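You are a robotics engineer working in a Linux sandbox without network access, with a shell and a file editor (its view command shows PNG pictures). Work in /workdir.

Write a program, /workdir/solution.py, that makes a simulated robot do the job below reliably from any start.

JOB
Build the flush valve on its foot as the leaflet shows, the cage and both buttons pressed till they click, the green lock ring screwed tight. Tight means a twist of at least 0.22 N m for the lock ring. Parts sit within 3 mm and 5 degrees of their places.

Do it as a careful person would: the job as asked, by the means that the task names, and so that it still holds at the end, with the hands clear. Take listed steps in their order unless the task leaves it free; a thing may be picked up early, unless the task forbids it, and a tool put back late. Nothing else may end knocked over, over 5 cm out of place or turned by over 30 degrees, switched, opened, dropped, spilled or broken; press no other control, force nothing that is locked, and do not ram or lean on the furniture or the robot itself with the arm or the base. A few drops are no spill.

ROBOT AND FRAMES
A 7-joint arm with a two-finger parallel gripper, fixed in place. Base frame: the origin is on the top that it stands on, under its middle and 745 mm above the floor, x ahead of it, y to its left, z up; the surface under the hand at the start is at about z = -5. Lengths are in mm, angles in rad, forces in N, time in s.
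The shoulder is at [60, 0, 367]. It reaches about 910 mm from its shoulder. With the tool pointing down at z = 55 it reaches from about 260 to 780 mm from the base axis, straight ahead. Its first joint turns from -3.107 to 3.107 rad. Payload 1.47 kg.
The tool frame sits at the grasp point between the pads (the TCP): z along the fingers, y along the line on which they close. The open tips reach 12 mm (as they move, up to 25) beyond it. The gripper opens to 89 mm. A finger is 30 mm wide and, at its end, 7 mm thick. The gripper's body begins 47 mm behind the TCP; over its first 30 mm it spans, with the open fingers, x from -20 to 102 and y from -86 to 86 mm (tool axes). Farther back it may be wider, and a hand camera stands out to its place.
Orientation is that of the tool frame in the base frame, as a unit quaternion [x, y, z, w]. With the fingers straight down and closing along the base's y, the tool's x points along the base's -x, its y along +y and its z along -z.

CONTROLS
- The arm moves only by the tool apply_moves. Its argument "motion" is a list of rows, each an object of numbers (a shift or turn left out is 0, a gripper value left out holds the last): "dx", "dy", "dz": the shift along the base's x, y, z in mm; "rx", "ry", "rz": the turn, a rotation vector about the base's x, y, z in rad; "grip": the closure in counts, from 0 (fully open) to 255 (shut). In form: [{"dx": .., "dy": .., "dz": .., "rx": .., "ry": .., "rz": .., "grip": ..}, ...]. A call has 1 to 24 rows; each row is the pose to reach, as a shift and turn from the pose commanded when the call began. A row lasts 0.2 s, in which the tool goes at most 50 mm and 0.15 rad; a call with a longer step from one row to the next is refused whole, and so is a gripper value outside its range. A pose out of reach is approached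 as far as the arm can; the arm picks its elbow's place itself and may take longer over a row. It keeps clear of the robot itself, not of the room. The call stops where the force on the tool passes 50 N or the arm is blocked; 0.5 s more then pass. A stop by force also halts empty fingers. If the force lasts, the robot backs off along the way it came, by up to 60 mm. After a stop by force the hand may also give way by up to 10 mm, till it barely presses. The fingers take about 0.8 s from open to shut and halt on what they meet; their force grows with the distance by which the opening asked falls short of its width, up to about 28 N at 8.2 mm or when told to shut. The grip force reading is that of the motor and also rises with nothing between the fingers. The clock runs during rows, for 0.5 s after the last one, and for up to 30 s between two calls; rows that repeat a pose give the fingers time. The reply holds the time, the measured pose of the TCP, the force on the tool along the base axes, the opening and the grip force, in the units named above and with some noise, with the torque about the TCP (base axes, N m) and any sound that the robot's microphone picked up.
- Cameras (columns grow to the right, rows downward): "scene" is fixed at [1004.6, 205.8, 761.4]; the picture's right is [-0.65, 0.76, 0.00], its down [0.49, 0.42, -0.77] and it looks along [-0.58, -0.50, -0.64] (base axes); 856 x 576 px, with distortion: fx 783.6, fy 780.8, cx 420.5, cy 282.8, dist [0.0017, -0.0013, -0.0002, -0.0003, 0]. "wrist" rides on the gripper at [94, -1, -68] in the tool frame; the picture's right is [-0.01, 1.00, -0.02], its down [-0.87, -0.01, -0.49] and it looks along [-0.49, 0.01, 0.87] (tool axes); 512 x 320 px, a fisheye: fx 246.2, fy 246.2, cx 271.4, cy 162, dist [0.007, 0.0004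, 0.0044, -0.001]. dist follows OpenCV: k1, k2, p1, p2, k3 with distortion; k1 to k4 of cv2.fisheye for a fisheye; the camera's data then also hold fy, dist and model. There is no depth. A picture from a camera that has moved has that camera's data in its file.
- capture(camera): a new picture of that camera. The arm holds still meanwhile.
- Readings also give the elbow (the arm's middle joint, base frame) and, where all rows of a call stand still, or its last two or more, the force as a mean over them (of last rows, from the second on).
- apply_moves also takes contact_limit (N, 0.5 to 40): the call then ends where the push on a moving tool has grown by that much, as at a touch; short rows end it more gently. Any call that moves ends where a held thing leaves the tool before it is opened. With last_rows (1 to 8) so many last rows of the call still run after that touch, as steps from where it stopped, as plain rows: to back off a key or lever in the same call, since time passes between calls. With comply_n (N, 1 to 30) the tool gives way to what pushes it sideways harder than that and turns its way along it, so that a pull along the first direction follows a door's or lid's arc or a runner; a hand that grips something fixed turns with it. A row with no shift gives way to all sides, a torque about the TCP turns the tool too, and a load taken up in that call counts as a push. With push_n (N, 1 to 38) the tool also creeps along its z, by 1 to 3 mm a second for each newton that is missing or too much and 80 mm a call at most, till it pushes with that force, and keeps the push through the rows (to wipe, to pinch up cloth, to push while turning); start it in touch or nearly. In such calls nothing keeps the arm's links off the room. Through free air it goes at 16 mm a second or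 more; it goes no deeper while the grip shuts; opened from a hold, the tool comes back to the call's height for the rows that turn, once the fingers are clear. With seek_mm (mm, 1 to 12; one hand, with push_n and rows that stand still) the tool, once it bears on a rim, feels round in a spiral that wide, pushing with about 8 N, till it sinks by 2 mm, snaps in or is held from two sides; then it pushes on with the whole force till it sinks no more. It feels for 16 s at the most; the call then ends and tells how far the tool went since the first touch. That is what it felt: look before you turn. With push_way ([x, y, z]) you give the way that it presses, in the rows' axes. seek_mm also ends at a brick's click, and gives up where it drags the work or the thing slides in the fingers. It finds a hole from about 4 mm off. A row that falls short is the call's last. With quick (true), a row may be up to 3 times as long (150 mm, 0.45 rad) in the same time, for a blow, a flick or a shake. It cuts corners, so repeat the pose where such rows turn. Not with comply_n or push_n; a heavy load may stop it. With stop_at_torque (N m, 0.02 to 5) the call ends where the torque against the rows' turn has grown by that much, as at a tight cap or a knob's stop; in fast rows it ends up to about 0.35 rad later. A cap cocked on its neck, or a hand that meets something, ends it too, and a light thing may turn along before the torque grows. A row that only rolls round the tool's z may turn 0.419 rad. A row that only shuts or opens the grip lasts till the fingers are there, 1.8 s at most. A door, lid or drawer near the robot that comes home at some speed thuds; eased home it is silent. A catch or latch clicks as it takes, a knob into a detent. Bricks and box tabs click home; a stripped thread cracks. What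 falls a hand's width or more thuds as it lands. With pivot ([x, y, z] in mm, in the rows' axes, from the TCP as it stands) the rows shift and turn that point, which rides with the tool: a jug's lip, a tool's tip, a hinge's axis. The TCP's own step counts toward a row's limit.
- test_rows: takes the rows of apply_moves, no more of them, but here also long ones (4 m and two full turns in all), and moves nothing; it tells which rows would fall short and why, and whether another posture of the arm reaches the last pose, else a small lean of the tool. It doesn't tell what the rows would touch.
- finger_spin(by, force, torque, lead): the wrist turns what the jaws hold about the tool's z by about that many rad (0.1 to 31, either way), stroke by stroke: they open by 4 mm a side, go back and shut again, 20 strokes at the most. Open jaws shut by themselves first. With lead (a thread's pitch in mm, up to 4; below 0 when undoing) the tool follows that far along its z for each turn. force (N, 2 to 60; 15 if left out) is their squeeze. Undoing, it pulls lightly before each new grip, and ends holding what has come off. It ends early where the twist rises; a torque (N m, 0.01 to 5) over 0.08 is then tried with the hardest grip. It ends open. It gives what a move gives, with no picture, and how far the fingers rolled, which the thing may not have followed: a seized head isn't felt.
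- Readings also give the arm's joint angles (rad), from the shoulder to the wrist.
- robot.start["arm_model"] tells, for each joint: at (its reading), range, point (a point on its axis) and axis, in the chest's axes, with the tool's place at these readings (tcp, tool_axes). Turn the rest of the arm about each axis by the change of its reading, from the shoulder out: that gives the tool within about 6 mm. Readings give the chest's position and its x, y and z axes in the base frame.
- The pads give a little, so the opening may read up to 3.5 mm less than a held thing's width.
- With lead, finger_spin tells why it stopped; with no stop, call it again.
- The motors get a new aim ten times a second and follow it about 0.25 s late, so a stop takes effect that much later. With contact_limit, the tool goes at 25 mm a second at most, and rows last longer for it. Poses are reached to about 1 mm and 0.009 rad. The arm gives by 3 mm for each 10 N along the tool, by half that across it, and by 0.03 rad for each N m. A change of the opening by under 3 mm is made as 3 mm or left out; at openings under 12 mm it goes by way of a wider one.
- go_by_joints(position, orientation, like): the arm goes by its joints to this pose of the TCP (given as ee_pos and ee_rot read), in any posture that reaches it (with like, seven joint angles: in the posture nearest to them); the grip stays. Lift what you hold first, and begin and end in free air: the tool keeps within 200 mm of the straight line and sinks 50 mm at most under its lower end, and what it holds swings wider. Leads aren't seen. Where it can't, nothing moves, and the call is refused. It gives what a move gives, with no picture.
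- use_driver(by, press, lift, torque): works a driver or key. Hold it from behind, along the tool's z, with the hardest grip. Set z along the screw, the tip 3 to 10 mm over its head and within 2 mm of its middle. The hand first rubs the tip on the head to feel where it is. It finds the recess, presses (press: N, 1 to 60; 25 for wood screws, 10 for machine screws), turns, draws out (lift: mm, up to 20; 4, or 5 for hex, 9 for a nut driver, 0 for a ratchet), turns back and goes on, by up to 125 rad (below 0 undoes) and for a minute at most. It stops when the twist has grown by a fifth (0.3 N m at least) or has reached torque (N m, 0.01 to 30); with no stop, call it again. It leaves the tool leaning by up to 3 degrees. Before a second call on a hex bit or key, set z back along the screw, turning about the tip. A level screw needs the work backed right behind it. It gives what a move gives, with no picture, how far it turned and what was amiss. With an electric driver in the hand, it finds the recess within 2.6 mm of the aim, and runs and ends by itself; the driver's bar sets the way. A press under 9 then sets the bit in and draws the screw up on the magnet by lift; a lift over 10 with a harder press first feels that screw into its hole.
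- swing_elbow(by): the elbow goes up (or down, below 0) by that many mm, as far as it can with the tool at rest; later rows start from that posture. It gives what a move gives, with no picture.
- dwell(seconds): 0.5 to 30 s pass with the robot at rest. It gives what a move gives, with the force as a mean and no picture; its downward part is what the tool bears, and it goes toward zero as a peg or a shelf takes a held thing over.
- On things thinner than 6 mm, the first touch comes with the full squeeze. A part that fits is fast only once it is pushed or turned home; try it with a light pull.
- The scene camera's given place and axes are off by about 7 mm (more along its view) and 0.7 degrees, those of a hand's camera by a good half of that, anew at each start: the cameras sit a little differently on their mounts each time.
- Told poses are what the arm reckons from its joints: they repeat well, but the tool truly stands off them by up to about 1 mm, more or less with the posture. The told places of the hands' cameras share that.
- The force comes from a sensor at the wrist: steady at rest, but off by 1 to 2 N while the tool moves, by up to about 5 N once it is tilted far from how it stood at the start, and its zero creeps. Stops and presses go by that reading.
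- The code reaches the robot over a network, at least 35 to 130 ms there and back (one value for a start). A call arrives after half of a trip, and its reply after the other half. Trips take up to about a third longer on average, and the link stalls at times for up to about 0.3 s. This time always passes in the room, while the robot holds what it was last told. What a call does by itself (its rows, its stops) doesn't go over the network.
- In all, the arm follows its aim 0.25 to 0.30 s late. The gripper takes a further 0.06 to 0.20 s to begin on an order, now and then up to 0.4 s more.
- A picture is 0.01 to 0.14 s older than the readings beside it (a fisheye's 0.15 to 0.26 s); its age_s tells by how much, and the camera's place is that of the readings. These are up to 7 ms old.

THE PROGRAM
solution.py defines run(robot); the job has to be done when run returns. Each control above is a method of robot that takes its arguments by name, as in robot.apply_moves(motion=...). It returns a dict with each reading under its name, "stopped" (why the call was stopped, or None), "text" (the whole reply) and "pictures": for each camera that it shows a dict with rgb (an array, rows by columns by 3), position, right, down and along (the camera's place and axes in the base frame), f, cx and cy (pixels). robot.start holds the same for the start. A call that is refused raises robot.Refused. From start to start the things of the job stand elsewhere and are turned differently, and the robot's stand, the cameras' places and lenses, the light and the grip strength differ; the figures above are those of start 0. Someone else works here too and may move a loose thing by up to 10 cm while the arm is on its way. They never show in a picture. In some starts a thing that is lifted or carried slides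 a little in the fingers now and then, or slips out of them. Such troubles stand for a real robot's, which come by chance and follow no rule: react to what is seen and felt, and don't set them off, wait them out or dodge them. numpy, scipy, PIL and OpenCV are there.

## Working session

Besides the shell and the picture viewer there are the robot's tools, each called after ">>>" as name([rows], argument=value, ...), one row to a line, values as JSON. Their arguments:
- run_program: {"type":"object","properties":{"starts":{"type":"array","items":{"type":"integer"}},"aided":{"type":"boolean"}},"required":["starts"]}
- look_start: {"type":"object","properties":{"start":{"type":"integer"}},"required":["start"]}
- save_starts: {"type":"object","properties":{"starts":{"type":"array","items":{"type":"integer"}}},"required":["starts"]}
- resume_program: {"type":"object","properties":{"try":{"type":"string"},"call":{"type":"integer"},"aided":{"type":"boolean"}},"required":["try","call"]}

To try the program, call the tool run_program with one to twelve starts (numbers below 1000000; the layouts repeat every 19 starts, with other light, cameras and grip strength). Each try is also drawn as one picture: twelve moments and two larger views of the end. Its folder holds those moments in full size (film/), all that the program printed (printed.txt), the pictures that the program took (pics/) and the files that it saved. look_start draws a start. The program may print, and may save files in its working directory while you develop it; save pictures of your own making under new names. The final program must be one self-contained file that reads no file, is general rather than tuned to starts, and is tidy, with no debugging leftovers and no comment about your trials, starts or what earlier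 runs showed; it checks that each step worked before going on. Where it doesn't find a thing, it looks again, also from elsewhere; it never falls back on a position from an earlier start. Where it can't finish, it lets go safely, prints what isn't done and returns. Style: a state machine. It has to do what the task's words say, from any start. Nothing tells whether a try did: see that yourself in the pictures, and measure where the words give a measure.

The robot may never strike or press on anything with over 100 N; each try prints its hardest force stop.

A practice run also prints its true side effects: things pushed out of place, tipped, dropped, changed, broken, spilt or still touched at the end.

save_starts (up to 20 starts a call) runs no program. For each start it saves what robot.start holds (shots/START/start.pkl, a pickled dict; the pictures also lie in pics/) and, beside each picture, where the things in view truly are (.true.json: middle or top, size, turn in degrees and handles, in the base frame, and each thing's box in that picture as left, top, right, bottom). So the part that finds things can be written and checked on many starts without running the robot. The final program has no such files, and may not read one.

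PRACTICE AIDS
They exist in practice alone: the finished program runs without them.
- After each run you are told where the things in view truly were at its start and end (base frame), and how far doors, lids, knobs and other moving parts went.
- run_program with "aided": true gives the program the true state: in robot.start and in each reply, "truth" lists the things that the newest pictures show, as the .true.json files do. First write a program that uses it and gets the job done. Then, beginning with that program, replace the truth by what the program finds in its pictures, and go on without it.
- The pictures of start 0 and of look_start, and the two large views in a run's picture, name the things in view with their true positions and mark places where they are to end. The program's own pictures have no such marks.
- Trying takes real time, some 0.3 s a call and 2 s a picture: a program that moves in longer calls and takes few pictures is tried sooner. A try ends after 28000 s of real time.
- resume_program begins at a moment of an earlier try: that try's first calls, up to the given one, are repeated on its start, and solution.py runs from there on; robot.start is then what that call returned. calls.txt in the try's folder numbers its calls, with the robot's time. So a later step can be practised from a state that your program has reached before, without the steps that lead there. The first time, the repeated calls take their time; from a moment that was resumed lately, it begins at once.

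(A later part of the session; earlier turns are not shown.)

View /workdir/runs/049_start30/film.png

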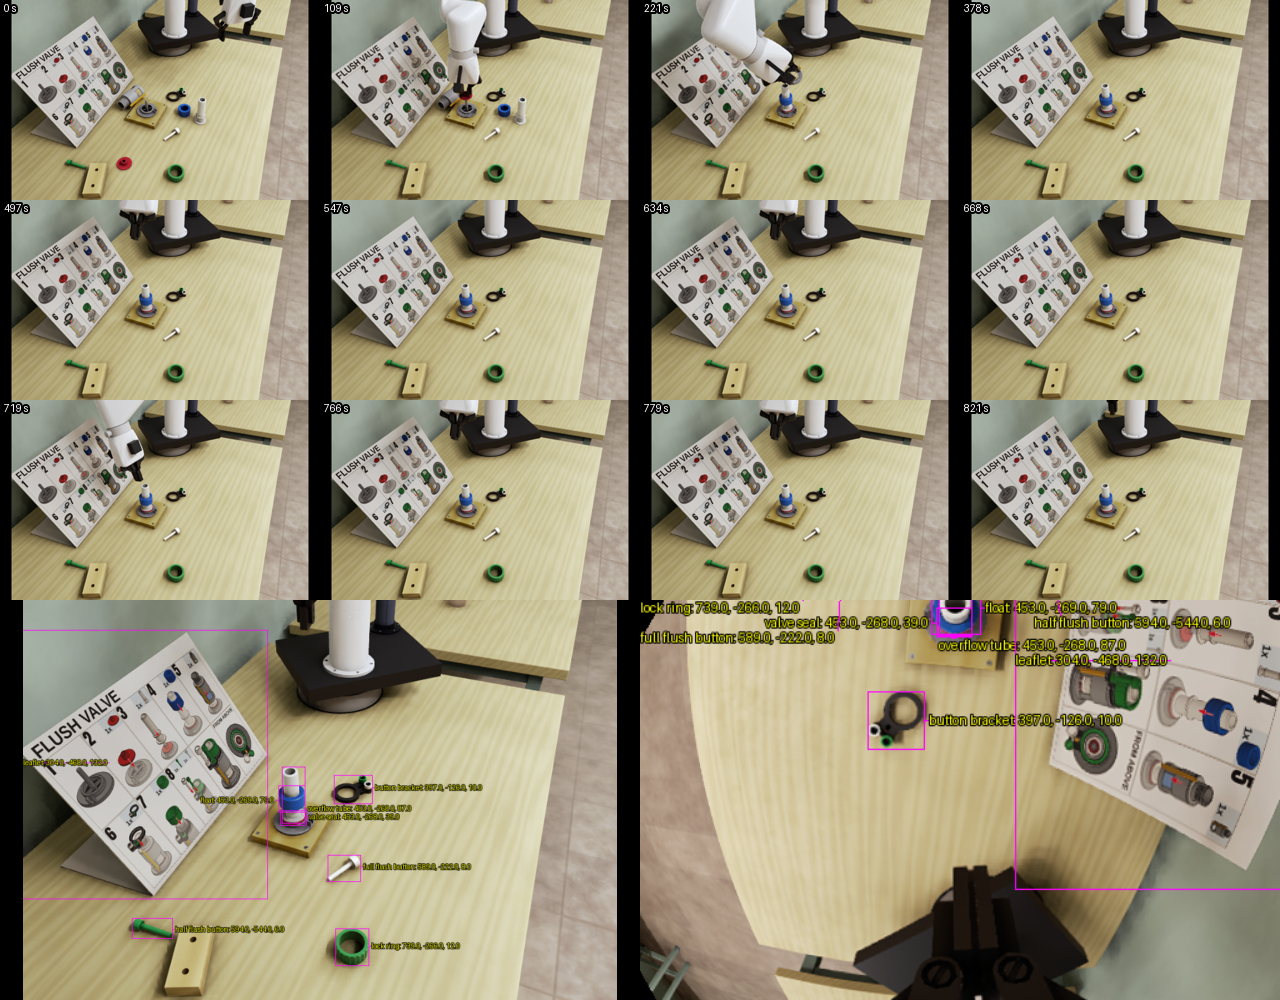

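```bash
cd /workdir && awk '/== pick .*call 119/,/== locate/' runs/049_start30/log.txt | cut -c1-330; echo; awk '/== pick .*call 123/,/== pick .*call 156/' runs/049_start54/log.txt | cut -c1-250; echo;  awk '/== pick .*call 109/,/== locate/' runs/049_start22/log.txt | cut -c1-330
```

```text
== pick ['valve cage'] call 119 cpu 48
   # 120 apply {'n': 2} 246.10 [615.1, -76.4, 176.0] F [-0.2, 0.0, 0.0] o 54.90 
   # 121 apply {'n': 1, 'grip': 97} 246.90 [615.1, -76.4, 176.0] F [-0.2, 0.1, 0.0] o 54.90 mean force: [-0.17, -0.03, 0.0]
   # 122 apply {'contact_limit': 6, 'n': 16} 250.80 [614.9, -76.7, 121.6] F [0.0, 0.1, 0.1] o 54.90 
   # 123 apply {'contact_limit': 6, 'n': 6} 252.70 [614.7, -77.2, 106.4] F [0.0, 0.2, 0.2] o 54.90 
   view 124 wrist
last look 0.95
   # 125 apply {'n': 1, 'grip': 255} 254.10 [614.7, -77.2, 106.6] F [0.1, 0.2, 0.2] o 36.90 mean force: [-0.01, 0.23, 0.27]
picked 36.90 [  0.27   0.64 106.8 ] [-0. -0. -1.]
   # 126 apply {'n': 7} 256.20 [615.1, -76.8, 176.4] F [-0.1, 0.1, -0.4] o 36.90 
== carry ['valve cage'] call 126 cpu 48
way 260 spare 3.00 23.10 q [-0.6   0.09  0.    2.12  0.    0.94 -0.63]
   # 127 apply {'n': 20} 257.90 [607.9, -90.0, 259.7] F [0.0, 0.1, 0.0] o 0.00 heard: thud / stopped in row 6: the held thing left the tool; the commanded pose is now the measured one
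TROUBLE carry ['valve cage'] the part slipped out of the fingers 
== recover ['valve cage'] call 127 cpu 48
   # 128 dwell {'seconds': 1.5} 260.00 [608.1, -90.1, 259.5] F [0.1, 0.3, 0.0] o 0.00 mean force: [0.04, 0.26, 0.06] / heard: thud, thud
   # 129 apply {'n': 6} 261.90 [608.2, -90.2, 329.6] F [0.1, 0.2, -0.1] o 0.00 
   view 130 wrist
on seat valve cage 0.39 0.39 [ 0.56 -0.36  8.93] -2.52
== locate ['valve cage'] call 130 cpu 49

== pick ['valve cage'] call 123 cpu 50
   # 124 apply {'n': 2} 252.20 [302.9, 207.2, 170.6] F [0.0, 0.2, 0.0] o 54.80 
   # 125 apply {'n': 1, 'grip': 97} 252.90 [302.8, 207.1, 170.5] F [0.0, 0.3, 0.0] o 54.80 mean force: [-0.03, 0.29, 0.0]
   # 126 apply {'contact_limit': 6, 'n': 16} 256.80 [303.1, 207.4, 115.1] F [0.2, 0.4, -0.2] o 54.80 
   # 127 apply {'contact_limit': 6, 'n': 6} 258.60 [303.4, 207.8, 100.0] F [0.1, 0.4, 0.0] o 54.80 
   view 128 wrist
last look 0.77
   # 129 apply {'n': 1, 'grip': 255} 259.90 [303.2, 207.8, 100.0] F [-0.1, 0.2, 0.3] o 38.00 mean force: [-0.04, 0.2, 0.13]
picked 38.00 [  0.59   0.34 106.6 ] [-0.  0. -1.]
   # 130 apply {'n': 7} 261.90 [303.0, 207.0, 170.1] F [0.1, 0.5, -0.4] o 38.00 
== carry ['valve cage'] call 130 cpu 50
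way 260 spare 5.19 23.10 q [ 0.11 -0.28 -0.    2.54 -0.    0.88 -2.35]
   # 131 apply {'n': 20} 265.50 [353.4, 159.2, 260.8] F [0.0, 0.2, 0.0] o 0.00 heard: thud / stopped in row 15: the held thing left the tool; the commanded pose is now the measured one
TROUBLE carry ['valve cage'] the part slipped out of the fingers 
== recover ['valve cage'] call 131 cpu 50
   # 132 dwell {'seconds': 1.5} 267.60 [353.4, 159.2, 260.8] F [-0.1, 0.6, 0.1] o 0.00 mean force: [-0.13, 0.33, 0.21]
   # 133 apply {'n': 6} 269.40 [353.7, 158.4, 330.8] F [-0.3, 0.3, -0.1] o 0.00 
   view 134 wrist
track w full flush button share 0.77 was 0.88 score 0.88 at [455.98 207.19   1.66] up 0.13 moved 7.15
on seat valve cage 0.51 0.45 [-0.08  0.05 -2.07] 2.06
== locate ['valve cage'] call 134 cpu 51
   view 135 scene
track s button bracket share 1.00 was 0.89 score 0.89 at [ 225.38 -121.85    3.4 ] up 1.00 moved 2.89
track s half flush button share 1.00 was 0.88 score 0.88 at [572.6  266.3   -0.09] up 0.08 moved 1.97
track s full flush button share 1.00 was 0.91 score 0.91 at [457.26 209.48   1.66] up 0.13 moved 2.69
track s button stand share 1.00 was 0.84 score 0.84 at [675.78 277.48   6.55] up 1.00 moved 3.04
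== inspect ['valve cage'] call 135 cpu 51
way 0 spare 26.14 41.14 q [ 0.12 -0.24 -0.    2.7   0.    0.68  0.04]
   # 136 apply {'n': 8} 272.40 [391.3, 41.6, 199.1] F [-0.1, 0.3, -0.1] o 0.00 
   view 137 wrist
track w lock ring share 1.00 was 0.96 score 0.96 at [338.89 -69.73   5.3 ] up 1.00 moved 1.86
track w valve cage share 0.51 was 0.00 score 0.00 at [425.9   52.35  69.33] up 1.00 moved 13.17
track w button bracket share 1.00 was 0.86 score 0.86 at [ 225.26 -120.89    3.4 ] up 1.00 moved 2.79
track w full flush button share 1.00 was 0.85 score 0.85 at [457.65 208.65   1.66] up 0.13 moved 2.94
== approach ['valve cage'] call 137 cpu 52
grasp valve cage mount 37 cost 1.28 1.81 play 18 z [ 0. -0. -1.] x [-0.11  0.99 -0.  ]
way 0 spare 18.70 33.70 q [ 0.11 -0.12 -0.    2.62  0.    0.65 -1.56]
   # 138 apply {'n': 18} 277.80 [418.7, 41.3, 191.8] F [-0.2, 0.5, 0.2] o 0.00 
   # 139 apply {'n': 1, 'grip': 97} 279.20 [418.7, 41.4, 192.7] F [-0.4, 0.3, -0.1] o 55.20 mean force: [-0.17, 0.32, 0.04]
   view 140 wrist
track w lock ring share 0.75 was 0.82 score 0.82 at [338.37 -71.3    5.3 ] up 1.00 moved 2.54
track w valve cage share 0.59 was 0.00 score 0.00 at [409.67  53.97  69.33] up 1.00 moved 12.21
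track w button bracket share 1.00 was 0.83 score 0.83 at [ 225.31 -121.97    3.4 ] up 1.00 moved 2.97
grasp valve cage mount 37 cost 0.01 0.54 play 18 z [ 0. -0. -1.] x [-0.11  0.99 -0.  ]
== pick ['valve cage'] call 140 cpu 53
   # 141 apply {'n': 2} 281.40 [418.6, 41.3, 192.7] F [0.0, 0.4, 0.0] o 55.20 
   # 142 apply {'n': 1, 'grip': 97} 282.20 [418.7, 41.3, 192.7] F [0.1, 0.4, -0.1] o 55.20 mean force: [-0.11, 0.32, -0.02]
   # 143 apply {'contact_limit': 6, 'n': 16} 286.00 [419.0, 41.5, 136.8] F [0.0, 0.2, 0.1] o 55.20 
   # 144 apply {'contact_limit': 6, 'n': 6} 287.80 [418.5, 41.6, 121.4] F [0.0, 0.4, -0.4] o 55.20 
   view 145 wrist
last look 0.37
   # 146 apply {'n': 1, 'grip': 255} 289.10 [418.9, 41.6, 121.6] F [0.2, 0.2, 0.0] o 27.30 mean force: [0.02, 0.23, 0.09]
TROUBLE pick ['valve cage'] the valve cage is not in the fingers as planned 
== recover ['valve cage'] call 146 cpu 53
   # 147 dwell {'seconds': 1.5} 291.10 [418.9, 41.6, 121.6] F [0.0, 0.0, 0.2] o 27.30 mean force: [0.04, 0.2, 0.06]
   # 148 apply {'n': 1, 'grip': 120} 292.40 [418.9, 41.6, 121.5] F [0.2, 0.1, 0.1] o 47.20 mean force: [0.06, 0.2, 0.04]
   # 149 apply {'n': 6} 294.10 [418.5, 41.5, 191.8] F [-0.2, 0.5, 0.0] o 47.20 
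   view 150 wrist
track w lock ring share 0.73 was 0.82 score 0.82 at [338.28 -70.94   5.3 ] up 1.00 moved 2.50
track w valve cage share 0.59 was 0.00 score 0.00 at [409.76  54.03  69.33] up 1.00 moved 12.22
track w button bracket share 1.00 was 0.82 score 0.82 at [ 225.04 -121.78    3.4 ] up 1.00 moved 3.18
== locate ['valve cage'] call 150 cpu 55
   view 151 scene
track s lock ring share 0.90 was 0.98 score 0.98 at [338.12 -70.86   5.3 ] up 1.00 moved 2.63
track s button bracket share 1.00 was 0.89 score 0.89 at [ 225.39 -121.85    3.4 ] up 1.00 moved 2.89
track s half flush button share 1.00 was 0.88 score 0.88 at [572.59 266.28  -0.09] up 0.08 moved 1.92
track s full flush button share 1.00 was 0.91 score 0.91 at [457.25 209.47   1.66] up 0.13 moved 0.32
track s button stand share 1.00 was 0.84 score 0.84 at [675.8  277.43   6.55] up 1.00 moved 3.04
== inspect ['valve cage'] call 151 cpu 55
way 0 spare 22.03 44.20 q [ 0.05 -0.14 -0.    2.61  0.    0.68 -1.74]
   # 152 apply {'n': 5} 297.30 [421.3, 19.3, 199.7] F [-0.1, 0.2, -0.1] o 47.20 
   view 153 wrist
track w lock ring share 1.00 was 0.97 score 0.97 at [338.84 -70.88   5.3 ] up 1.00 moved 1.95
track w valve cage share 0.58 was 0.00 score 0.00 at [404.21  48.99  69.33] up 1.00 moved 13.05
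track w button bracket share 1.00 was 0.82 score 0.82 at [ 225.85 -121.82    3.4 ] up 1.00 moved 2.43
== approach ['valve cage'] call 153 cpu 56
grasp valve cage mount 37 cost 1.08 1.61 play 18 z [ 0. -0. -1.] x [-0.59  0.81 -0.  ]
way 0 spare 22.21 37.21 q [ 0.11 -0.12 -0.    2.62  0.    0.65 -2.09]
   # 154 apply {'n': 7} 300.40 [418.8, 41.6, 191.9] F [-0.4, -0.1, -0.2] o 47.20 
   # 155 apply {'n': 1, 'grip': 97} 301.50 [418.8, 41.6, 191.9] F [-0.1, 0.2, 0.0] o 55.20 mean force: [-0.27, 0.12, -0.03]
   view 156 wrist
track w lock ring share 1.00 was 0.96 score 0.96 at [339.04 -70.6    5.3 ] up 1.00 moved 1.68
track w valve cage share 0.62 was 0.00 score 0.00 at [401.24  46.26  69.33] up 1.00 moved 15.08
track w button bracket share 1.00 was 0.83 score 0.83 at [ 226.53 -121.25    3.4 ] up 1.00 moved 1.58
track w half flush button share 1.00 was 0.82 score 0.82 at [571.49 263.49  -0.09] up 0.08 moved 1.25
track w full flush button share 1.00 was 0.89 score 0.89 at [457.45 207.48   1.66] up 0.13 moved 2.63
grasp valve cage mount 37 cost 0.01 0.54 play 18 z [ 0. -0. -1.] x [-0.59  0.81 -0.  ]
== pick ['valve cage'] call 156 cpu 57

== pick ['valve cage'] call 109 cpu 49
   # 110 apply {'n': 2} 220.80 [343.0, 57.7, 172.7] F [0.4, 0.1, 0.1] o 54.70 
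   # 111 apply {'n': 1, 'grip': 97} 221.60 [343.0, 57.7, 172.7] F [0.3, 0.1, 0.1] o 54.70 mean force: [0.25, 0.17, 0.09]
   # 112 apply {'contact_limit': 6, 'n': 16} 225.40 [343.8, 57.4, 118.1] F [0.5, 0.3, -0.1] o 54.70 
   # 113 apply {'contact_limit': 6, 'n': 6} 227.10 [343.3, 57.6, 103.0] F [0.8, 0.3, 0.0] o 54.70 
   view 114 wrist
last look 0.70
   # 115 apply {'n': 1, 'grip': 255} 228.90 [343.4, 57.6, 103.0] F [0.5, 0.3, 0.3] o 36.70 mean force: [0.69, 0.29, 0.34]
picked 36.70 [ -0.04  -1.22 106.39] [-0.    0.01 -1.  ]
   # 116 apply {'n': 7} 230.90 [343.8, 57.5, 173.3] F [0.3, 0.2, -0.3] o 36.70 
== carry ['valve cage'] call 116 cpu 49
way 260 spare 6.66 23.10 q [ 0.87 -0.39 -0.    2.62 -0.    0.9  -1.52]
   # 117 apply {'n': 20} 232.50 [343.7, 68.4, 263.5] F [0.5, 0.4, 0.0] o 11.90 heard: thud / stopped in row 6: the held thing left the tool; the commanded pose is now the measured one
TROUBLE carry ['valve cage'] the part slipped out of the fingers 
== recover ['valve cage'] call 117 cpu 50
   # 118 dwell {'seconds': 1.5} 234.60 [343.7, 68.6, 263.3] F [0.3, 0.4, 0.3] o 0.00 mean force: [0.29, 0.37, 0.39]
   # 119 apply {'n': 6} 236.30 [343.4, 69.2, 333.6] F [0.4, -0.4, 0.2] o 0.00 
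   view 120 wrist
track w lock ring share 0.98 was 0.78 score 0.78 at [390.38 168.71   8.5 ] up 1.00 moved 19.88
on seat valve cage 0.43 0.30 [-0.06  0.06  7.85] -0.88
found w valve cage 0.85 [409.35 119.43  22.4 ] -0.00
== locate ['valve cage'] call 120 cpu 55
```

```bash
cd /workdir && cat dev/drops.py; ./py drops.py 2>&1 | tail -40; cat dev/show.py; sed -n 1,80p dev/lib.py
```

```text
from lib import *
import os
for f in sorted(glob.glob('/workdir/runs/%s/log.txt'%(sys.argv[1] if len(sys.argv)>1 else '*'))):
    R=f.split('/')[-2]; part=None; foot=None; last=-9; V=views(R)
    for l in open(f):
        if l.startswith('=='): m=re.search(r"== (\w+) \['(.*)'\]",l); st,part=m.groups() if m else (0,0)
        if l.startswith('foot'): foot=np.array([float(x) for x in re.findall(r'-?\d+\.\d*',l)[:3]])
        m=re.match(r"\s+# (\d+) (\w+) (\{.*?\}) [\d.]+ (\[.*?\])",l)
        if m and 'left the tool' in l and foot is not None:
            n=int(m[1]); p=np.array(eval(m[4]))
            if n-last<4: continue
            last=n; t=None
            for k in [v for v in V if v>n][2:3]:
                t=pickle.load(open(f'/workdir/runs/{R}/views/{k}.pkl','rb'))['truth'].get(part)
            if t: print(R,st,part[:16],'tcp h %.0f, from foot %.0f -> lands %.0f away, %.0f from foot, z %.0f tilt %s'%(p[2]-foot[2],norm((p-foot)[:2]),norm((t['centre']-p)[:2]),norm((t['centre']-foot)[:2]),t['centre'][2]-foot[2],t['tilt']))
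014_start14 carry valve cage tcp h 213, from foot 338 -> lands 134 away, 409 from foot, z 93 tilt 1
014_start14 carry valve cage tcp h 261, from foot 405 -> lands 27 away, 382 from foot, z 94 tilt 27
021_start7 carry half flush butto tcp h 80, from foot 671 -> lands 251 away, 496 from foot, z 166 tilt 0
024_start4 pick valve cage tcp h 93, from foot 213 -> lands 51 away, 240 from foot, z 27 tilt 90
024_start4 carry valve cage tcp h 169, from foot 201 -> lands 92 away, 110 from foot, z 29 tilt 90
024_start4 pick valve cage tcp h 99, from foot 127 -> lands 5 away, 127 from foot, z 33 tilt 84
024_start6 carry valve cage tcp h 267, from foot 178 -> lands 8 away, 184 from foot, z 54 tilt 0
024_start6 carry full flush butto tcp h 347, from foot 171 -> lands 46 away, 212 from foot, z 8 tilt 82
024_start6 set_down full flush butto tcp h 48, from foot 197 -> lands 13 away, 193 from foot, z 8 tilt 82
024_start6 pick full flush butto tcp h 96, from foot 201 -> lands 17 away, 203 from foot, z 8 tilt 82
024_start6 carry full flush butto tcp h 73, from foot 191 -> lands 43 away, 196 from foot, z 8 tilt 82
024_start6 carry full flush butto tcp h 73, from foot 193 -> lands 58 away, 235 from foot, z 8 tilt 82
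024_start6 carry full flush butto tcp h 72, from foot 287 -> lands 25 away, 267 from foot, z 8 tilt 82
024_start8 carry lock ring tcp h 169, from foot 125 -> lands 144 away, 268 from foot, z 12 tilt 180
024_start8 carry half flush butto tcp h 206, from foot 216 -> lands 28 away, 190 from foot, z 7 tilt 86
025_start3 pick valve seal tcp h 89, from foot 439 -> lands 0 away, 439 from foot, z 8 tilt 0
025_start3 pick valve cage tcp h 106, from foot 159 -> lands 13 away, 164 from foot, z 27 tilt 90
025_start3 pick valve cage tcp h 173, from foot 272 -> lands 66 away, 299 from foot, z 33 tilt 90
025_start6 pick full flush butto tcp h 58, from foot 94 -> lands 33 away, 81 from foot, z 8 tilt 82
046_start17 carry full flush butto tcp h 205, from foot 132 -> lands 185 away, 92 from foot, z 8 tilt 82
046_start18 carry valve cage tcp h 121, from foot 232 -> lands 50 away, 184 from foot, z 27 tilt 90
046_start35 pick float tcp h 107, from foot 142 -> lands 8 away, 147 from foot, z 14 tilt 0
046_start35 carry valve cage tcp h 116, from foot 189 -> lands 69 away, 163 from foot, z 54 tilt 0
048_start14 carry overflow tube tcp h 205, from foot 83 -> lands 192 away, 256 from foot, z 18 tilt 94
049_start22 carry valve cage tcp h 267, from foot 198 -> lands 83 away, 187 from foot, z 28 tilt 90
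049_start30 carry valve seal tcp h 114, from foot 172 -> lands 57 away, 229 from foot, z 7 tilt 0
049_start30 carry valve cage tcp h 260, from foot 236 -> lands 866 away, 1056 from foot, z -714 tilt 90
049_start54 carry valve cage tcp h 110, from foot 159 -> lands 195 away, 222 from foot, z 27 tilt 90
049_start54 carry valve cage tcp h 267, from foot 134 -> lands 118 away, 248 from foot, z 27 tilt 90
"""show.py RUN half n1 n2 ... : crops around the TCP (half>0) or whole pictures (half=0) with known things drawn"""
from lib import *
R,half=sys.argv[1],float(sys.argv[2]); ims=[]
ns=sys.argv[3:] or sorted(int(f.split('/')[-1][:-4]) for f in glob.glob(f'/workdir/runs/{R}/views/*'))
for n in ns:
    a,w,v,d=restore(R,n)
    if half: im=virt(v,apply(a.tool,[0,0,30]),half,500)[0]
    else:
        im=cv2.resize(v.rgb[:,:,::-1].astype(np.uint8),None,fx=768/v.size[0],fy=768/v.size[0],interpolation=cv2.INTER_CUBIC)
        for k,f in w.places.items():
            P,_,g=v.outline(SHAPES[k],f)
            for u in v.project(apply(f,P[g>0][::3])): cv2.circle(im,tuple((((u+.5)*768/v.size[0]-.5)*16).astype(int).tolist()),8,(255,0,255),-1,cv2.LINE_AA,4)
        im=np.pad(im,((0,520-len(im)),(0,0),(0,0)))
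    cv2.putText(im,str(n),(8,28),0,.9,(0,255,255),2); ims.append(im)
sheet(ims,min(len(ims),3 if half else 2),'../v/a.png')
import glob,pickle,json,sys,time
for _f in sorted(glob.glob('/workdir/src/*.py')): exec(compile(open(_f).read(),_f,'exec'))
np.set_printoptions(precision=2,suppress=True,linewidth=170)
def virt(v,c,half,n):
    F=v.frame; c=np.asarray(c,float)
    z=unit(c-F[:3,3]); x=unit(F[:3,0]-z*(z@F[:3,0])); y=np.cross(z,x)
    if v.fisheye and y[2]>0: x,y=-x,-y
    g=(np.arange(n)+.5-n/2)*2*half/n
    uv=v.project(c+g[None,:,None]*x+g[:,None,None]*y).astype(np.float32)
    im=cv2.remap(v.rgb[:,:,::-1].astype(np.uint8),uv[...,0],uv[...,1],cv2.INTER_CUBIC)
    d=norm(c-F[:3,3])
    def f(Q):
        Q=Q-F[:3,3]; return np.stack([Q@x,Q@y],-1)*(d/(Q@z))[...,None]*n/2/half+n/2-.5
    return im,f
def overlay(v,shape,T,n=400,half=None,others=(),c=None,col=(255,0,255)):
    im,f=virt(v,apply(T,shape.middle) if c is None else c,half or shape.span*1.1,n)
    P,_,g=v.outline(shape,T,others)
    for u in f(apply(T,P[g>0])): cv2.circle(im,(int(u[0]*16),int(u[1]*16)),14,col,-1,cv2.LINE_AA,4)
    return im
def sheet(ims,w,name):
    while len(ims)%w: ims=ims+[ims[0]*0]
    cv2.imwrite(name,np.vstack([np.hstack(ims[i:i+w]) for i in range(0,len(ims),w)]))
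def load(i):
    s=pickle.load(open(f'/workdir/shots/{i}/start.pkl','rb'))
    tr={t['name']:t for c in ('scene','wrist') for t in json.load(open(f'/workdir/shots/{i}/pics/000_{c}.true.json'))['things']}
    return s,tr
def draw(im,v,shape,T,col=(255,0,255),sc=1):
    P,_,g=v.outline(shape,T)
    for u in v.project(apply(T,P[g>0])): cv2.circle(im,tuple((((u+.5)*sc-.5)*16).astype(int).tolist()),12,col,-1,cv2.LINE_AA,4)
def colmap(v):
    c=v.colours; return np.clip(sum(c[k][...,None]*np.array(x) for k,x in dict(red=(0,0,255),blue=(255,0,0),green=(0,200,0),yellow=(0,255,255),black=(120,0,120),grey=(100,100,100),white=(150,150,150)).items()),0,255).astype(np.uint8)

_logf=None
def log(*a):
    t=' '.join(f'{x:.2f}' if isinstance(x,(float,np.floating)) else str(x) for x in a)
    if _logf: _logf.write(t+'\n'); _logf.flush()
    else: print(t)
class _Fake:
    def __init__(s,st): s.start=st
def restore(run,n,mounts=None):
    """arm, world, view, job-dict as they were when view n was taken"""
    run=glob.glob(f'/workdir/runs/{run}')[0]; d=pickle.load(open(f'{run}/views/{n}.pkl','rb'))
    a=Arm(_Fake(load(0)[0])); vars(a).update(d['arm']); w=World(); vars(w).update(d['world'])
    for k,e in d['mounts'].items(): a.mounts[k].error=e
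    if mounts: a.mounts=mounts
    c='wrist' if d['pic'].get('model')=='fisheye' else 'scene'
    a.robot.capture=lambda camera:{'pictures':{c:d['pic']}}
    return a,w,a.view(c),d

def views(run): return sorted(int(f.split('/')[-1][:-4]) for f in glob.glob(f'/workdir/runs/{run}/views/*'))
def job_at(run,n):
    """a Job as it was at snapshot n"""
    d=pickle.load(open(f'/workdir/runs/{run}/snap/{n}.pkl','rb')); j=Job(_Fake(load(0)[0])); vars(j).update(d['job']); vars(j.world).update(d['world']); vars(j.arm).update(d['arm']); j.planner.failures=d['failures']
    if j.grasp: j.grasp=Grasp(*j.grasp)
    for k,e in d['mounts'].items(): j.arm.mounts[k].error=e
    for m in views(run)[::-1]:
        if m<=n:
            v=restore(run,m,j.arm.mounts)[2]
            if not v.fisheye: j.world.overview=v; break
    return j
```

```bash
cd /workdir && grep -nE 'tube|^==|^foot|TROUBLE' runs/049_start44/log.txt | sed -n 1,90p | cut -c1-170; cat src/30_view.py src/35_fit.py
```

```text
1:== find_foot ['valve seal'] call 0 cpu 0
8:found s overflow tube 0.84 [525.64 127.79  47.25] 1.00
15:== calibrate ['valve seal'] call 3 cpu 26
38:foot [401.93  39.07  -8.55] 130.36 [0.97 0.59 0.82 0.61] [-0.55 -3.07 -1.66 -0.09  0.08 -0.09]
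45:foot [401.91  39.08  -8.9 ] 130.33 [0.97 0.6  0.82 0.62] [-0.56 -3.16 -1.35 -0.08  0.07 -0.06]
55:track w overflow tube share 1.00 was 0.00 score 0.13 at [612.58 184.25   8.92] up -0.08 moved 53.93
80:== locate ['valve seal'] call 22 cpu 39
88:found s overflow tube 0.64 [540.29 142.43  43.35] 1.00
90:== approach ['valve seal'] call 23 cpu 51
97:track w overflow tube share 1.00 was 0.37 score 0.37 at [540.23 141.99  43.35] up 1.00 moved 0.45
99:== pick ['valve seal'] call 26 cpu 57
109:== carry ['valve seal'] call 33 cpu 57
116:== insert ['valve seal'] call 36 cpu 57
125:== verify ['valve seal'] call 40 cpu 57
130:== locate ['overflow tube'] call 43 cpu 57
134:track s overflow tube share 1.00 was 0.87 score 0.87 at [540.29 142.45  43.35] up 1.00 moved 0.46
139:== approach ['overflow tube'] call 44 cpu 64
140:grasp overflow tube mount 28 cost 0.29 0.64 play 18 z [ 0.  0. -1.] x [1. 0. 0.]
146:track w overflow tube share 1.00 was 0.00 score 0.16 at [470.93 108.76   8.92] up -0.08 moved 72.40
149:on seat overflow tube 0.00 0.23 [ 0.08 -0.12 -0.27] 0.00
150:TROUBLE approach ['overflow tube'] the overflow tube is no longer there 
151:== recover ['overflow tube'] call 47 cpu 72
158:on seat overflow tube 0.00 0.38 [-0.01  0.11 -4.82] -0.00
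159:== locate ['overflow tube'] call 51 cpu 80
167:found s overflow tube 0.47 [540.25 142.24  43.35] 1.00
168:== approach ['overflow tube'] call 52 cpu 98
169:grasp overflow tube mount 28 cost 1.13 1.49 play 18 z [-0.  0. -1.] x [ 0.87 -0.5  -0.  ]
176:track w overflow tube share 1.00 was 0.00 score 0.00 at [533.52 146.52  43.35] up 1.00 moved 7.98
179:on seat overflow tube 0.11 0.27 [-0.05  0.21 -2.97] -0.00
181:TROUBLE approach ['overflow tube'] the overflow tube is no longer there 
182:== recover ['overflow tube'] call 55 cpu 106
190:on seat overflow tube 0.12 0.24 [-0.06  0.27 -3.73] -0.00
191:== locate ['overflow tube'] call 59 cpu 108
209:on seat overflow tube 0.04 0.34 [ 0.19  0.08 -2.34] 0.00
222:on seat overflow tube 0.13 0.18 [-0.12  0.15 -3.14] 0.00
236:on seat overflow tube 0.23 0.18 [ 0.06 -0.02 24.97] -0.00
252:on seat overflow tube 0.18 0.14 [-0.07 -0.31 16.78] 0.00
262:on seat overflow tube 0.00 0.00 [0. 0. 0.] 0.00
272:on seat overflow tube 0.11 0.27 [ 0.22 -0.04 18.61] 0.00
282:on seat overflow tube 0.00 0.41 [ 0.03  0.03 -3.11] -0.00
292:on seat overflow tube 0.14 0.34 [ 0.05 -0.04 -3.03] -0.00
301:on seat overflow tube 0.15 0.32 [ 0.02 -0.03 -0.72] -0.00
311:on seat overflow tube 0.23 0.25 [-0.03  0.   -3.01] -0.00
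321:on seat overflow tube 0.00 0.00 [0. 0. 0.] 0.00
330:on seat overflow tube 0.00 0.00 [0. 0. 0.] 0.00
339:on seat overflow tube 0.00 0.00 [0. 0. 0.] 0.00
340:TROUBLE locate ['overflow tube'] the overflow tube is nowhere to be seen 
341:== recover ['overflow tube'] call 97 cpu 167
346:on seat overflow tube 0.00 0.00 [0. 0. 0.] 0.00
347:== locate ['overflow tube'] call 101 cpu 169
354:found s overflow tube 0.84 [540.29 142.41  43.35] 1.00
355:== inspect ['overflow tube'] call 102 cpu 170
357:TROUBLE inspect ['overflow tube'] no clear way 
358:== recover ['overflow tube'] call 102 cpu 170
363:== locate ['overflow tube'] call 106 cpu 170
367:track s overflow tube share 1.00 was 0.87 score 0.87 at [540.3  142.41  43.35] up 1.00 moved 0.01
371:== inspect ['overflow tube'] call 107 cpu 171
373:TROUBLE inspect ['overflow tube'] no clear way 
374:== recover ['overflow tube'] call 107 cpu 171
379:== locate ['overflow tube'] call 111 cpu 171
383:track s overflow tube share 1.00 was 0.86 score 0.86 at [540.29 142.41  43.35] up 1.00 moved 0.01
387:== inspect ['overflow tube'] call 112 cpu 171
389:TROUBLE inspect ['overflow tube'] no clear way 
390:== recover ['overflow tube'] call 112 cpu 171
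395:== locate ['overflow tube'] call 116 cpu 171
399:track s overflow tube share 1.00 was 0.87 score 0.87 at [540.29 142.42  43.35] up 1.00 moved 0.01
403:== inspect ['overflow tube'] call 117 cpu 172
405:TROUBLE inspect ['overflow tube'] no clear way 
406:== recover ['overflow tube'] call 117 cpu 172
411:== locate ['overflow tube'] call 121 cpu 172
415:track s overflow tube share 1.00 was 0.86 score 0.86 at [540.3  142.41  43.35] up 1.00 moved 0.01
419:== inspect ['overflow tube'] call 122 cpu 172
426:track w overflow tube share 1.00 was 0.23 score 0.23 at [540.62 142.39  43.35] up 1.00 moved 0.33
428:on seat overflow tube 0.18 0.33 [-0.06  0.17 -2.4 ] -0.00
438:found s overflow tube 0.63 [540.3  142.49  43.35] 1.00
440:== approach ['overflow tube'] call 128 cpu 199
441:grasp overflow tube mount 28 cost 0.47 0.82 play 18 z [-0. -0. -1.] x [ 0.5   0.87 -0.  ]
448:track w overflow tube share 1.00 was 0.44 score 0.44 at [540.6  142.43  43.35] up 1.00 moved 0.31
450:grasp overflow tube mount 28 cost 0.00 0.35 play 18 z [ 0. -0. -1.] x [0.5  0.87 0.  ]
451:== pick ['overflow tube'] call 131 cpu 200
461:== carry ['overflow tube'] call 138 cpu 200
468:== insert ['overflow tube'] call 141 cpu 201
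471:== verify ['overflow tube'] call 142 cpu 201
475:on seat overflow tube 0.61 0.70 [ 0.44 -0.02  0.87] 0.00
476:== locate ['float'] call 145 cpu 201
484:== approach ['float'] call 146 cpu 201
495:== pick ['float'] call 149 cpu 202
505:== carry ['float'] call 156 cpu 202
512:== insert ['float'] call 159 cpu 203
516:== verify ['float'] call 161 cpu 203
# ------------------------------------------------------------------ vision

def camera_frame(picture):
    u, _, v = np.linalg.svd(np.c_[picture["right"], picture["down"], picture["along"]])
    return pose(picture["position"], u @ v)


class Mount:
    """How far a camera truly sits from its told place."""

    PLAY = np.array([5, 5, 10, 0.01, 0.01, 0.01])

    def __init__(self):
        self.error = np.zeros(6)


class View:
    """One picture with its camera; hiders are the robot's own (shape, frame) pairs."""

    def __init__(self, picture, mount, hiders=()):
        self.rgb = np.asarray(picture["rgb"], np.float32)
        self.told, self.mount, self.hiders = camera_frame(picture), mount, list(hiders)
        self.focal = np.array([picture["f"], picture.get("fy", picture["f"])])
        self.centre = np.array([picture["cx"], picture["cy"]])
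        self.fisheye = picture.get("model") == "fisheye"
        self.dist = np.array(picture.get("dist", np.zeros(5)), float)
        self.size = np.array(self.rgb.shape[1::-1])
        self.masks = {}
        opponent = np.array([[0.3, 0.5, 0.2], [1.0, -1.0, 0.0], [0.5, 0.5, -1.0]], np.float32)
        self.tones = cv2.GaussianBlur(self.rgb, (0, 0), 0.6) @ opponent.T

    @property
    def frame(self):
        return self.told @ twist(self.mount.error)

    def doubt(self, frame):
        """How far off, in mm, a place may be that was measured in this picture."""
        return norm(frame[:3, 3] - self.frame[:3, 3]) / 150

    def project(self, points, frame=None):
        frame = self.frame if frame is None else frame
        local = (np.asarray(points, float) - frame[:3, 3]) @ frame[:3, :3]
        x, y, z = np.moveaxis(local, -1, 0)
        k = self.dist
        if self.fisheye:
            r = np.hypot(x, y) + 1e-9
            angle = np.arctan2(r, z)
            gain = angle * np.polyval([*k[3::-1], 1], np.minimum(angle, 1.3) ** 2) / r
            u, v = x * gain, y * gain
        else:
            x, y = x / np.maximum(z, 1), y / np.maximum(z, 1)
            r2 = np.minimum(x * x + y * y, 2)
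            gain = np.polyval([k[4], k[1], k[0], 1], r2)
            u = x * gain + 2 * k[2] * x * y + k[3] * (r2 + 2 * x * x)
            v = y * gain + 2 * k[3] * x * y + k[2] * (r2 + 2 * y * y)
        return np.stack([u, v], -1) * self.focal + self.centre

    def rays(self, pixels):
        flat = ((np.asarray(pixels, float) - self.centre) / self.focal).reshape(-1, 1, 2)
        undo = cv2.fisheye.undistortPoints if self.fisheye else cv2.undistortPoints
        flat = undo(flat, np.eye(3), self.dist)[:, 0]
        return unit(np.c_[flat, np.ones(len(flat))]) @ self.frame[:3, :3].T

    def on_level(self, pixels, height, up=UP):
        """Where the rays of these pixels come down to that height."""
        eye, rays = self.frame[:3, 3], self.rays(pixels)
        return eye + rays * ((height - eye @ up) / np.minimum(rays @ up, -1e-3))[:, None]

    def inside(self, pixels, margin=3):
        good = ((pixels > margin) & (pixels < self.size - 1 - margin)).all(-1)
        if self.fisheye:
            good &= norm((pixels - self.centre) / self.focal, axis=-1) < 1.0
        return good

    def shows(self, points, others=()):
        """Which points lie in the picture and are hidden by nothing that is known."""
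        eye = self.frame[:3, 3]
        reach, rays = norm(points - eye, axis=1), unit(points - eye)
        good = self.inside(self.project(points))
        for shape, frame in (*others, *self.hiders):
            good[good] = shape.hits(frame, eye, rays[good], -0.5).min(0) > reach[good] - 2
        return good

    def outline(self, shape, frame, others=()):
        """Like Shape.outline, without what is hidden or outside the picture."""
        points, tangents, plain = shape.outline(frame, self.frame[:3, 3])
        plain[plain > 0] *= self.shows(apply(frame, points[plain > 0]), others)
        return points, tangents, plain

    def find_edges(self, points, tangents, reach):
        """For each model point: the likeliest picture edge across it, its normal and weight."""
        pixels = self.project(points)
        along = unit(self.project(points + 0.2 * tangents) - pixels)
        normal = along[:, ::-1] * [1, -1]
        offsets = np.arange(-reach - 1, reach + 1.1, 0.5)
        grid = pixels[:, None] + offsets[:, None] * normal[:, None]
        profile = sum(cv2.remap(self.tones, (grid + s * along[:, None]).astype(np.float32), None,
                                cv2.INTER_CUBIC, borderMode=cv2.BORDER_REPLICATE)
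                      for s in (-1.2, 0, 1.2)) / 3
        slope = norm(profile[:, 2:] - profile[:, :-2], axis=2)
        before, peak, after = slope[:, :-2], slope[:, 1:-1], slope[:, 2:]
        floor = 3.0 + 0.02 * profile[:, 2:-2, 0]
        merit = np.sqrt(ramp(peak / floor, 0.8, 7)) * (peak >= before) * (peak > after)
        best = np.arange(len(points)), (merit * np.exp(-(offsets[2:-2] / reach) ** 2)).argmax(1)
        bend = np.minimum(before[best] - 2 * peak[best] + after[best], -1e-6)
        offset = offsets[2:-2][best[1]] + np.clip((before[best] - after[best]) / bend, -1, 1) / 4
        return pixels + offset[:, None] * normal, normal, merit[best]

    def colours(self):
        """How much each pixel looks like each of the parts' colours, from 0 to 1."""
        rgb = cv2.GaussianBlur(self.rgb, (0, 0), 0.8)
        light, logs = rgb.mean(2), np.log(rgb + 8)
        red, blue = logs[..., 0] - logs[..., 1], logs[..., 2] - logs[..., 1]
        tint, warmth = np.dstack([red, blue]), red - blue
        rows, columns = np.mgrid[2:self.size[1]:6, 2:self.size[0]:6].reshape(2, -1)
        spots = self.on_level(np.c_[columns, rows], 0)
        lit = light[rows, columns] > 70
        near = lit & (norm(spots - SHOULDER * [1, 1, 0], axis=1) < 900) & (spots[:, 0] > 0)
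        tints, warmths = tint[rows, columns], warmth[rows, columns]
        near = near if near.sum() > 200 else np.ones_like(near)
        wood = near & (warmths >= np.percentile(warmths[near], 85) * 0.72 - 1e-3)
        table = np.median(tints[wood], 0)
        pale = lit & (warmths < 0.5 * (table[0] - table[1])) & (norm(tints, axis=1) < 0.18)
        white = np.median(tints[pale], 0) if pale.sum() > 150 else 0.12 * table
        paleness = (table - tint) @ (table - white) / max(norm(table - white) ** 2, 0.01)
        shade = light / np.median(light[rows, columns][wood])
        bare = (ramp(-abs(paleness), -0.85, -0.6) * (shade > 0.6)).astype(np.float32)
        sheen = cv2.blur(bare * paleness, (91, 91)) / (cv2.blur(bare, (91, 91)) + 0.05)
        paleness = (paleness - sheen) / np.maximum(1 - sheen, 0.6)
        red, blue = red - white[0], blue - white[1]
        maps = {"red": ramp(red + np.minimum(blue, 0) / 3, 0.42, 0.62),
                "blue": ramp(blue - red, 0.2, 0.45) * ramp(blue, -0.05, 0.1),
                "green": ramp(-red, 0.06, 0.22) * ramp(-blue, -0.05, 0.1),
                "yellow": ramp(table[1] - white[1] - blue, 0.3, 0.6) * ramp(shade, 0.15, 0.3)}
        plain = 1 - np.maximum.reduce([maps[name] for name in ("red", "blue", "green")])
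        neutral = ramp(paleness, 0.3, 0.65) * plain
        maps["yellow"] *= plain
        maps["black"] = plain * np.maximum(ramp(-shade, -0.5, -0.28),
                                           neutral * ramp(-shade, -0.8, -0.55))
        maps["grey"] = np.maximum(neutral, 0.5 * plain * ramp(-shade, -0.35, -0.2))
        maps["white"] = np.maximum(neutral * ramp(shade, 0.35, 0.7),
                                   ramp(paleness, 0.15, 0.4) * ramp(shade, 1.15, 1.3) * plain)
        rings = [cv2.circle(np.zeros((33, 33), np.uint8), (16, 16), r, 1) for r in (7, 11, 16)]
        around = np.max([cv2.erode(light, ring) for ring in rings], axis=0)
        maps["hole"] = ramp(1 - light / (around + 1), 0.15, 0.4) * ramp(around, 50, 80)
        return {name: value.astype(np.float32) for name, value in maps.items()}

    def grain(self):
        """The edge direction at each pixel, as a doubled angle, scaled by the edge's strength."""
        dx = cv2.Sobel(self.tones, cv2.CV_32F, 1, 0) / 8
        dy = cv2.Sobel(self.tones, cv2.CV_32F, 0, 1) / 8
        field = np.dstack([(dx * dx - dy * dy).sum(2), (2 * dx * dy).sum(2)])
        field = cv2.GaussianBlur(field, (0, 0), 0.8)
        strength = np.sqrt(norm(field, axis=2)) / (2.5 + 0.015 * self.tones[..., 0])
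        return (unit(field) * ramp(strength, 0.6, 2)[..., None]).astype(np.float32)

    def covered(self, others):
        """Which pixels show the robot or one of these known things."""
        eye, key = self.frame[:3, 3], self.frame.tobytes()
        if key not in self.masks:
            rows, columns = np.mgrid[0:self.size[1]:2, 0:self.size[0]:2]
            self.masks = {key: self.rays(np.dstack([columns, rows]) + 0.5).reshape(*rows.shape, 3)}
        rays = self.masks[key]
        total = np.zeros(rays.shape[:2], bool)
        for shape, frame in (*others, *self.hiders):
            key = shape, frame.tobytes()
            if key not in self.masks:
                toward = apply(frame, shape.middle) - eye
                gap = toward @ toward - (shape.span + 4) ** 2
                mask = rays @ toward > (np.sqrt(gap) if gap > 0 else -np.inf)
                hits = shape.hits(frame, eye, rays[mask], -2.0)
                mask[mask] = np.isfinite(hits[[s.colour != "wood" for s in shape.solids]]).any(0)
                self.masks[key] = mask
            total |= self.masks[key]
        return cv2.resize(total.astype(np.float32), tuple(self.size))


class Fit:
    """A shape to be fitted to views; slack is how freely it may shift and turn in axes."""

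    def __init__(self, shape, frame, views, slack, axes=None, others=()):
        self.shape, self.frame, self.views, self.others = shape, frame, views, others
        self.slack = np.array(slack, float) + 1e-5
        self.axes = np.eye(3) if axes is None else axes
        self.moved = np.zeros(6)
        self.support = self.seen = 0.0

    @property
    def pivot(self):
        return apply(self.frame, self.shape.middle * UP)

    def move(self, step):
        self.moved += step
        about = pose(self.pivot, self.axes)
        self.frame = about @ twist(step) @ inv(about) @ self.frame


def refine(fits, reaches=(5, 4, 3, 2, 2), mount=None):
    """Pull the shapes' edges onto the pictures' edges; a given mount is corrected along."""
    slack = np.concatenate([Mount.PLAY] + [fit.slack for fit in fits])
    for reach in reaches:
        rows, gaps, weights = [], [], []
        for number, fit in enumerate(fits, 1):
            fit.seen = agreed = 0.0
            for view in fit.views:
                points, tangents, plain = view.outline(fit.shape, fit.frame, fit.others)
                shown = plain > 0
                if shown.sum() < 6:
                    continue
                points = apply(fit.frame, points[shown])
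                edge, normal, merit = view.find_edges(
                    points, tangents[shown] @ fit.frame[:3, :3].T, reach)
                pixels = view.project(points + np.eye(4, 3, -1)[:, None] * 0.01)
                slope = ((pixels[1:] - pixels[0]) * normal).sum(2).T / 0.01
                row = np.zeros((len(points), len(slack)))
                row[:, 6 * number:6 * number + 6] = np.c_[
                    slope @ fit.axes, np.cross(points - fit.pivot, slope) @ fit.axes]
                if view.mount is mount:
                    eye, axes = view.frame[:3, 3], view.frame[:3, :3]
                    row[:, :6] = -np.c_[slope @ axes, np.cross(points - eye, slope) @ axes]
                rows.append(row)
                gaps.append(((edge - pixels[0]) * normal).sum(1))
                weights.append((merit * plain[shown]) ** 2)
                fit.seen += (plain ** 2).sum()
                agreed += (plain[shown] ** 2 * ramp(merit, 0, 0.6))[abs(gaps[-1]) < 1.2].sum()
            fit.support = agreed / max(fit.seen, 10)
        if not rows:
            return
        rows, gaps, weights = map(np.concatenate, (rows, gaps, weights))
        moved = np.concatenate([mount.error if mount else np.zeros(6)] + [f.moved for f in fits])
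        step = np.zeros(len(slack))
        for scale in (1.0, 0.5, 0.3):
            trust = weights / (1 + ((gaps - rows @ step) / (scale * reach)) ** 2)
            step = np.linalg.solve(rows.T @ (rows * trust[:, None]) + np.diag(slack ** -2.0),
                                   rows.T @ (gaps * trust) - moved / slack ** 2)
        if mount:
            mount.error = mount.error + step[:6]
        for fit, part in zip(fits, step[6:].reshape(-1, 6)):
            fit.move(part)


def match(view, shape, frames, reach, others=(), up=UP):
    """Slide the shape's colours and edges, in each of frames, over the picture by up to
    reach mm. Gives the best likeness (1 at most) and that frame, shifted on its level."""
    eye, middle = view.frame[:3, 3], apply(frames[0], shape.middle)
    pixel = view.project(middle)
    if not view.inside(pixel, -15):
        return 0.0, frames[0]
    scale = view.focal[0] / max(norm(middle - eye), 2 * shape.span)
    stride = max(1.0, shape.span * scale / 24)
    half, slide = int(1.2 * shape.span * scale / stride) + 5, int(reach * scale / stride) + 1
    steps = np.arange(-half - slide, half + slide + 1) * stride
    grid = (np.dstack(np.meshgrid(steps, steps)) + pixel).astype(np.float32)
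    rays = view.rays(grid[slide:-slide, slide:-slide])

    def cut(image):
        return cv2.remap(image, grid, None, cv2.INTER_LINEAR)

    def overlap(image, stencil):
        return cv2.matchTemplate(image, stencil.astype(np.float32), cv2.TM_CCORR)

    free = (1 - cut(view.covered(others))) * view.inside(grid, 0)
    names = sorted({solid.colour for solid in shape.solids} - {"wood"})
    labels = np.array([[*names, "wood"].index(solid.colour) for solid in shape.solids])
    maps = [cut(view.colours[name]) * free for name in names]
    grain = cut(cv2.GaussianBlur(view.grain, (0, 0), 0.7 * stride)) * (0.9 + 0.3 * stride)
    grain = (grain * (free / np.maximum(norm(grain, axis=2), 1))[..., None]).astype(np.float32)
    best = 0.0, frames[0]
    for frame in frames:
        hits = shape.hits(frame, eye, rays)
        drawn = np.where(np.isfinite(hits.min(0)), labels[hits.argmin(0)], len(names))
        drawn = drawn.reshape(2 * half + 1, -1)
        body = (drawn < len(names)).astype(np.uint8)
        halo = cv2.dilate(body, np.ones((7, 7))) - cv2.dilate(body, np.ones((3, 3)))
        areas = np.array([overlap(free, drawn == i).clip(0.1) for i in range(len(names))])
        filled = np.array([overlap(image, drawn == i) for i, image in enumerate(maps)])
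        fill = (filled * areas ** -0.4).sum(0) / (areas ** 0.6).sum(0)
        spill = overlap(maps[areas.sum((1, 2)).argmax()], halo) / (overlap(free, halo) + 1)

        points, tangents, plain = shape.outline(frame, eye)
        points, tangents, plain = points[plain > 0], tangents[plain > 0], plain[plain > 0]
        spots, ahead = view.project(apply(frame, [points, points + 0.2 * tangents]))
        angle = 2 * heading((ahead - spots).T)
        columns, rows = ((spots - pixel) / stride + half).round().clip(0, 2 * half).astype(int).T
        lines = np.zeros((*drawn.shape, 3))
        lines[rows, columns] = np.c_[-np.cos(angle), -np.sin(angle), 1 + 0 * angle] * plain[:, None]
        edges = overlap(grain, lines[..., :2]) / (overlap(free, lines[..., 2]) + 3)

        likeness = np.sqrt(np.maximum(fill - 0.6 * spill, 0) * ramp(edges, 0, 0.85)
                           * ramp(areas.sum(0) / (body.sum() + 1), 0.05, 0.8))
        row, column = np.unravel_index(likeness.argmax(), likeness.shape)
        if likeness[row, column] > best[0]:
            seen = pixel + stride * (np.array([column, row]) - slide)
            shift = view.on_level(seen, middle @ up, up)[0] - middle
            best = float(likeness[row, column]), shifted(frame, shift)
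    return best


def match_roll(view, shape, frame, most, others=()):
    """The frame, rolled about its own axis by up to most rad to suit the picture."""
    for angles in (np.linspace(-most, most, 3 + 2 * int(most / 0.3)), np.linspace(-0.12, 0.12, 7)):
        best = match(view, shape, [frame @ spin(angle) for angle in angles], 3, others)[1]
        frame = pose(frame[:3, 3], best[:3, :3])
    return frame


def find_in_hand(view, name, tool, expected, bias):
    """Fit a held part. It may have slid between the pads; bias favours that it has not."""
    shape, across = SHAPES[name], tool[:3, 1]

    def fitted(frame, slack, reaches):
        axis = frame[:3, 2]
        side = unit(np.cross(across, axis))
        fit = Fit(shape, frame, [view], [*slack, 0.03 * (name in KEYED)],
                  np.c_[side, np.cross(axis, side), axis])
        refine([fit], reaches)
        return fit

    def rolled(frame, most):
        return match_roll(view, shape, frame, most) if name == "valve cage" else frame

    def merit(fit):
        slide = apply(fit.frame @ inv(expected), pads[:3, 3]) - pads[:3, 3]
        tilt = fit.frame[:3, 2] - expected[:3, 2]
        return (fit.support * min(1, 1.1 * fit.seen / (plain.seen + 1)) - 0.2 * norm(tilt)
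                - 0.13 * np.tanh(norm(slide) / 6) - 0.004 * norm(slide))

    plain = fitted(rolled(expected, 0.1), [1, 1, 0.05, 0, 0.001], (5, 4, 3, 2, 2))
    pads, found = pose(apply(tool, 16 * UP)), []
    facing = unit(view.frame[:3, 3] - apply(expected, shape.middle))
    for angle in np.arange(-6, 7) * 0.09:
        frame = pads @ pose(axes=rot(across * angle)) @ inv(pads) @ expected
        found.append(match(view, shape, [frame, shifted(frame, -8 * UP)], 20, up=facing))
    frames = [plain.frame] + [frame for _, frame in sorted(found, key=first, reverse=True)[:5]]
    frames += [rolled(frame, np.pi) for frame in frames[:3]]
    slid = max((fitted(frame, [4, 2, 4, 0.005, 0.2], (9, 7, 5, 4, 3, 2, 2)) for frame in frames),
               key=merit)
    log("in hand", plain.support, np.r_[plain.moved[:2], 57 * heading((inv(expected) @ plain.frame)[:3, 0])], "slid", merit(slid), np.array([norm((slid.frame - expected)[:3, 3]), 57 * norm((slid.frame - expected)[:3, 2])]), "SLID" * int(merit(slid) > max(0.33, (1 + bias) * plain.support + 0.3 * bias)))  #DBG
    if merit(slid) > max(0.33, (1 + bias) * plain.support + 0.3 * bias):
        return slid
    plain.move(np.r_[-plain.moved[:3].clip(-1.5, 1.5) / 2, 0, 0, 0])
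    return plain


def blobs(view, look, z, others):
    """Pixels of the ten plainest patches at height z that have a thing's colour and size."""
    steps = np.arange(-950, 950, look.size / 2.5)
    spots = np.dstack(np.meshgrid(steps[steps > -350], steps, z)) + SHOULDER * [1, 1, 0]
    pixels = view.project(spots).astype(np.float32)
    image = cv2.blur(view.colours[look.colour] * (1 - view.covered(others)), (3, 3))
    chart = cv2.remap(image, pixels, None, cv2.INTER_LINEAR, borderMode=cv2.BORDER_REPLICATE)
    chart = cv2.GaussianBlur(chart, (0, 0), 1.5)
    around = np.sort([np.roll(chart, (7 * level(angle)[:2]).round().astype(int), (0, 1))
                      for angle in circle(10)], axis=0)
    patch = chart - around[3:9].mean(0)
    peaks = (patch >= cv2.dilate(patch, np.ones((7, 7)))) & (patch > 0.1) & view.inside(pixels)
    peaks &= norm(spots - SHOULDER, axis=2) < 1000
    return pixels[peaks][np.argsort(-patch[peaks])[:10]]
```

```bash
cd /workdir && ls runs/049_start44/views | sort -n | tr '\n' ' ' | sed 's/.pkl//g'; ./py show.py 049_start44 0 1 44 176 218
```

```text
1 5 7 9 12 14 16 18 23 26 31 35 43 44 47 51 52 55 59 60 62 63 65 66 69 70 72 73 75 76 78 79 81 82 84 85 86 87 89 90 92 93 94 95 96 97 101 102 106 107 111 112 116 117 121 122 125 127 128 131 136 140 145 146 149 154 158 164 165 170 176 181 186 188 190 194 199 200 202 203 206 210 214 218 223 228 242 244 259 261 266 267 270 274 278 283 288 290 292 307 321 326 327 330 332 333 336 340 344 348 353 358 360 362 366 368 372 377 378 380 383 388 392 409 425 430 431 433 437 442 447 449 451 455 457 459 463 465 467 472 476 477 479 483 487 491 495 499 500 503 507 511 519 520 523 527 531 536 541 
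```

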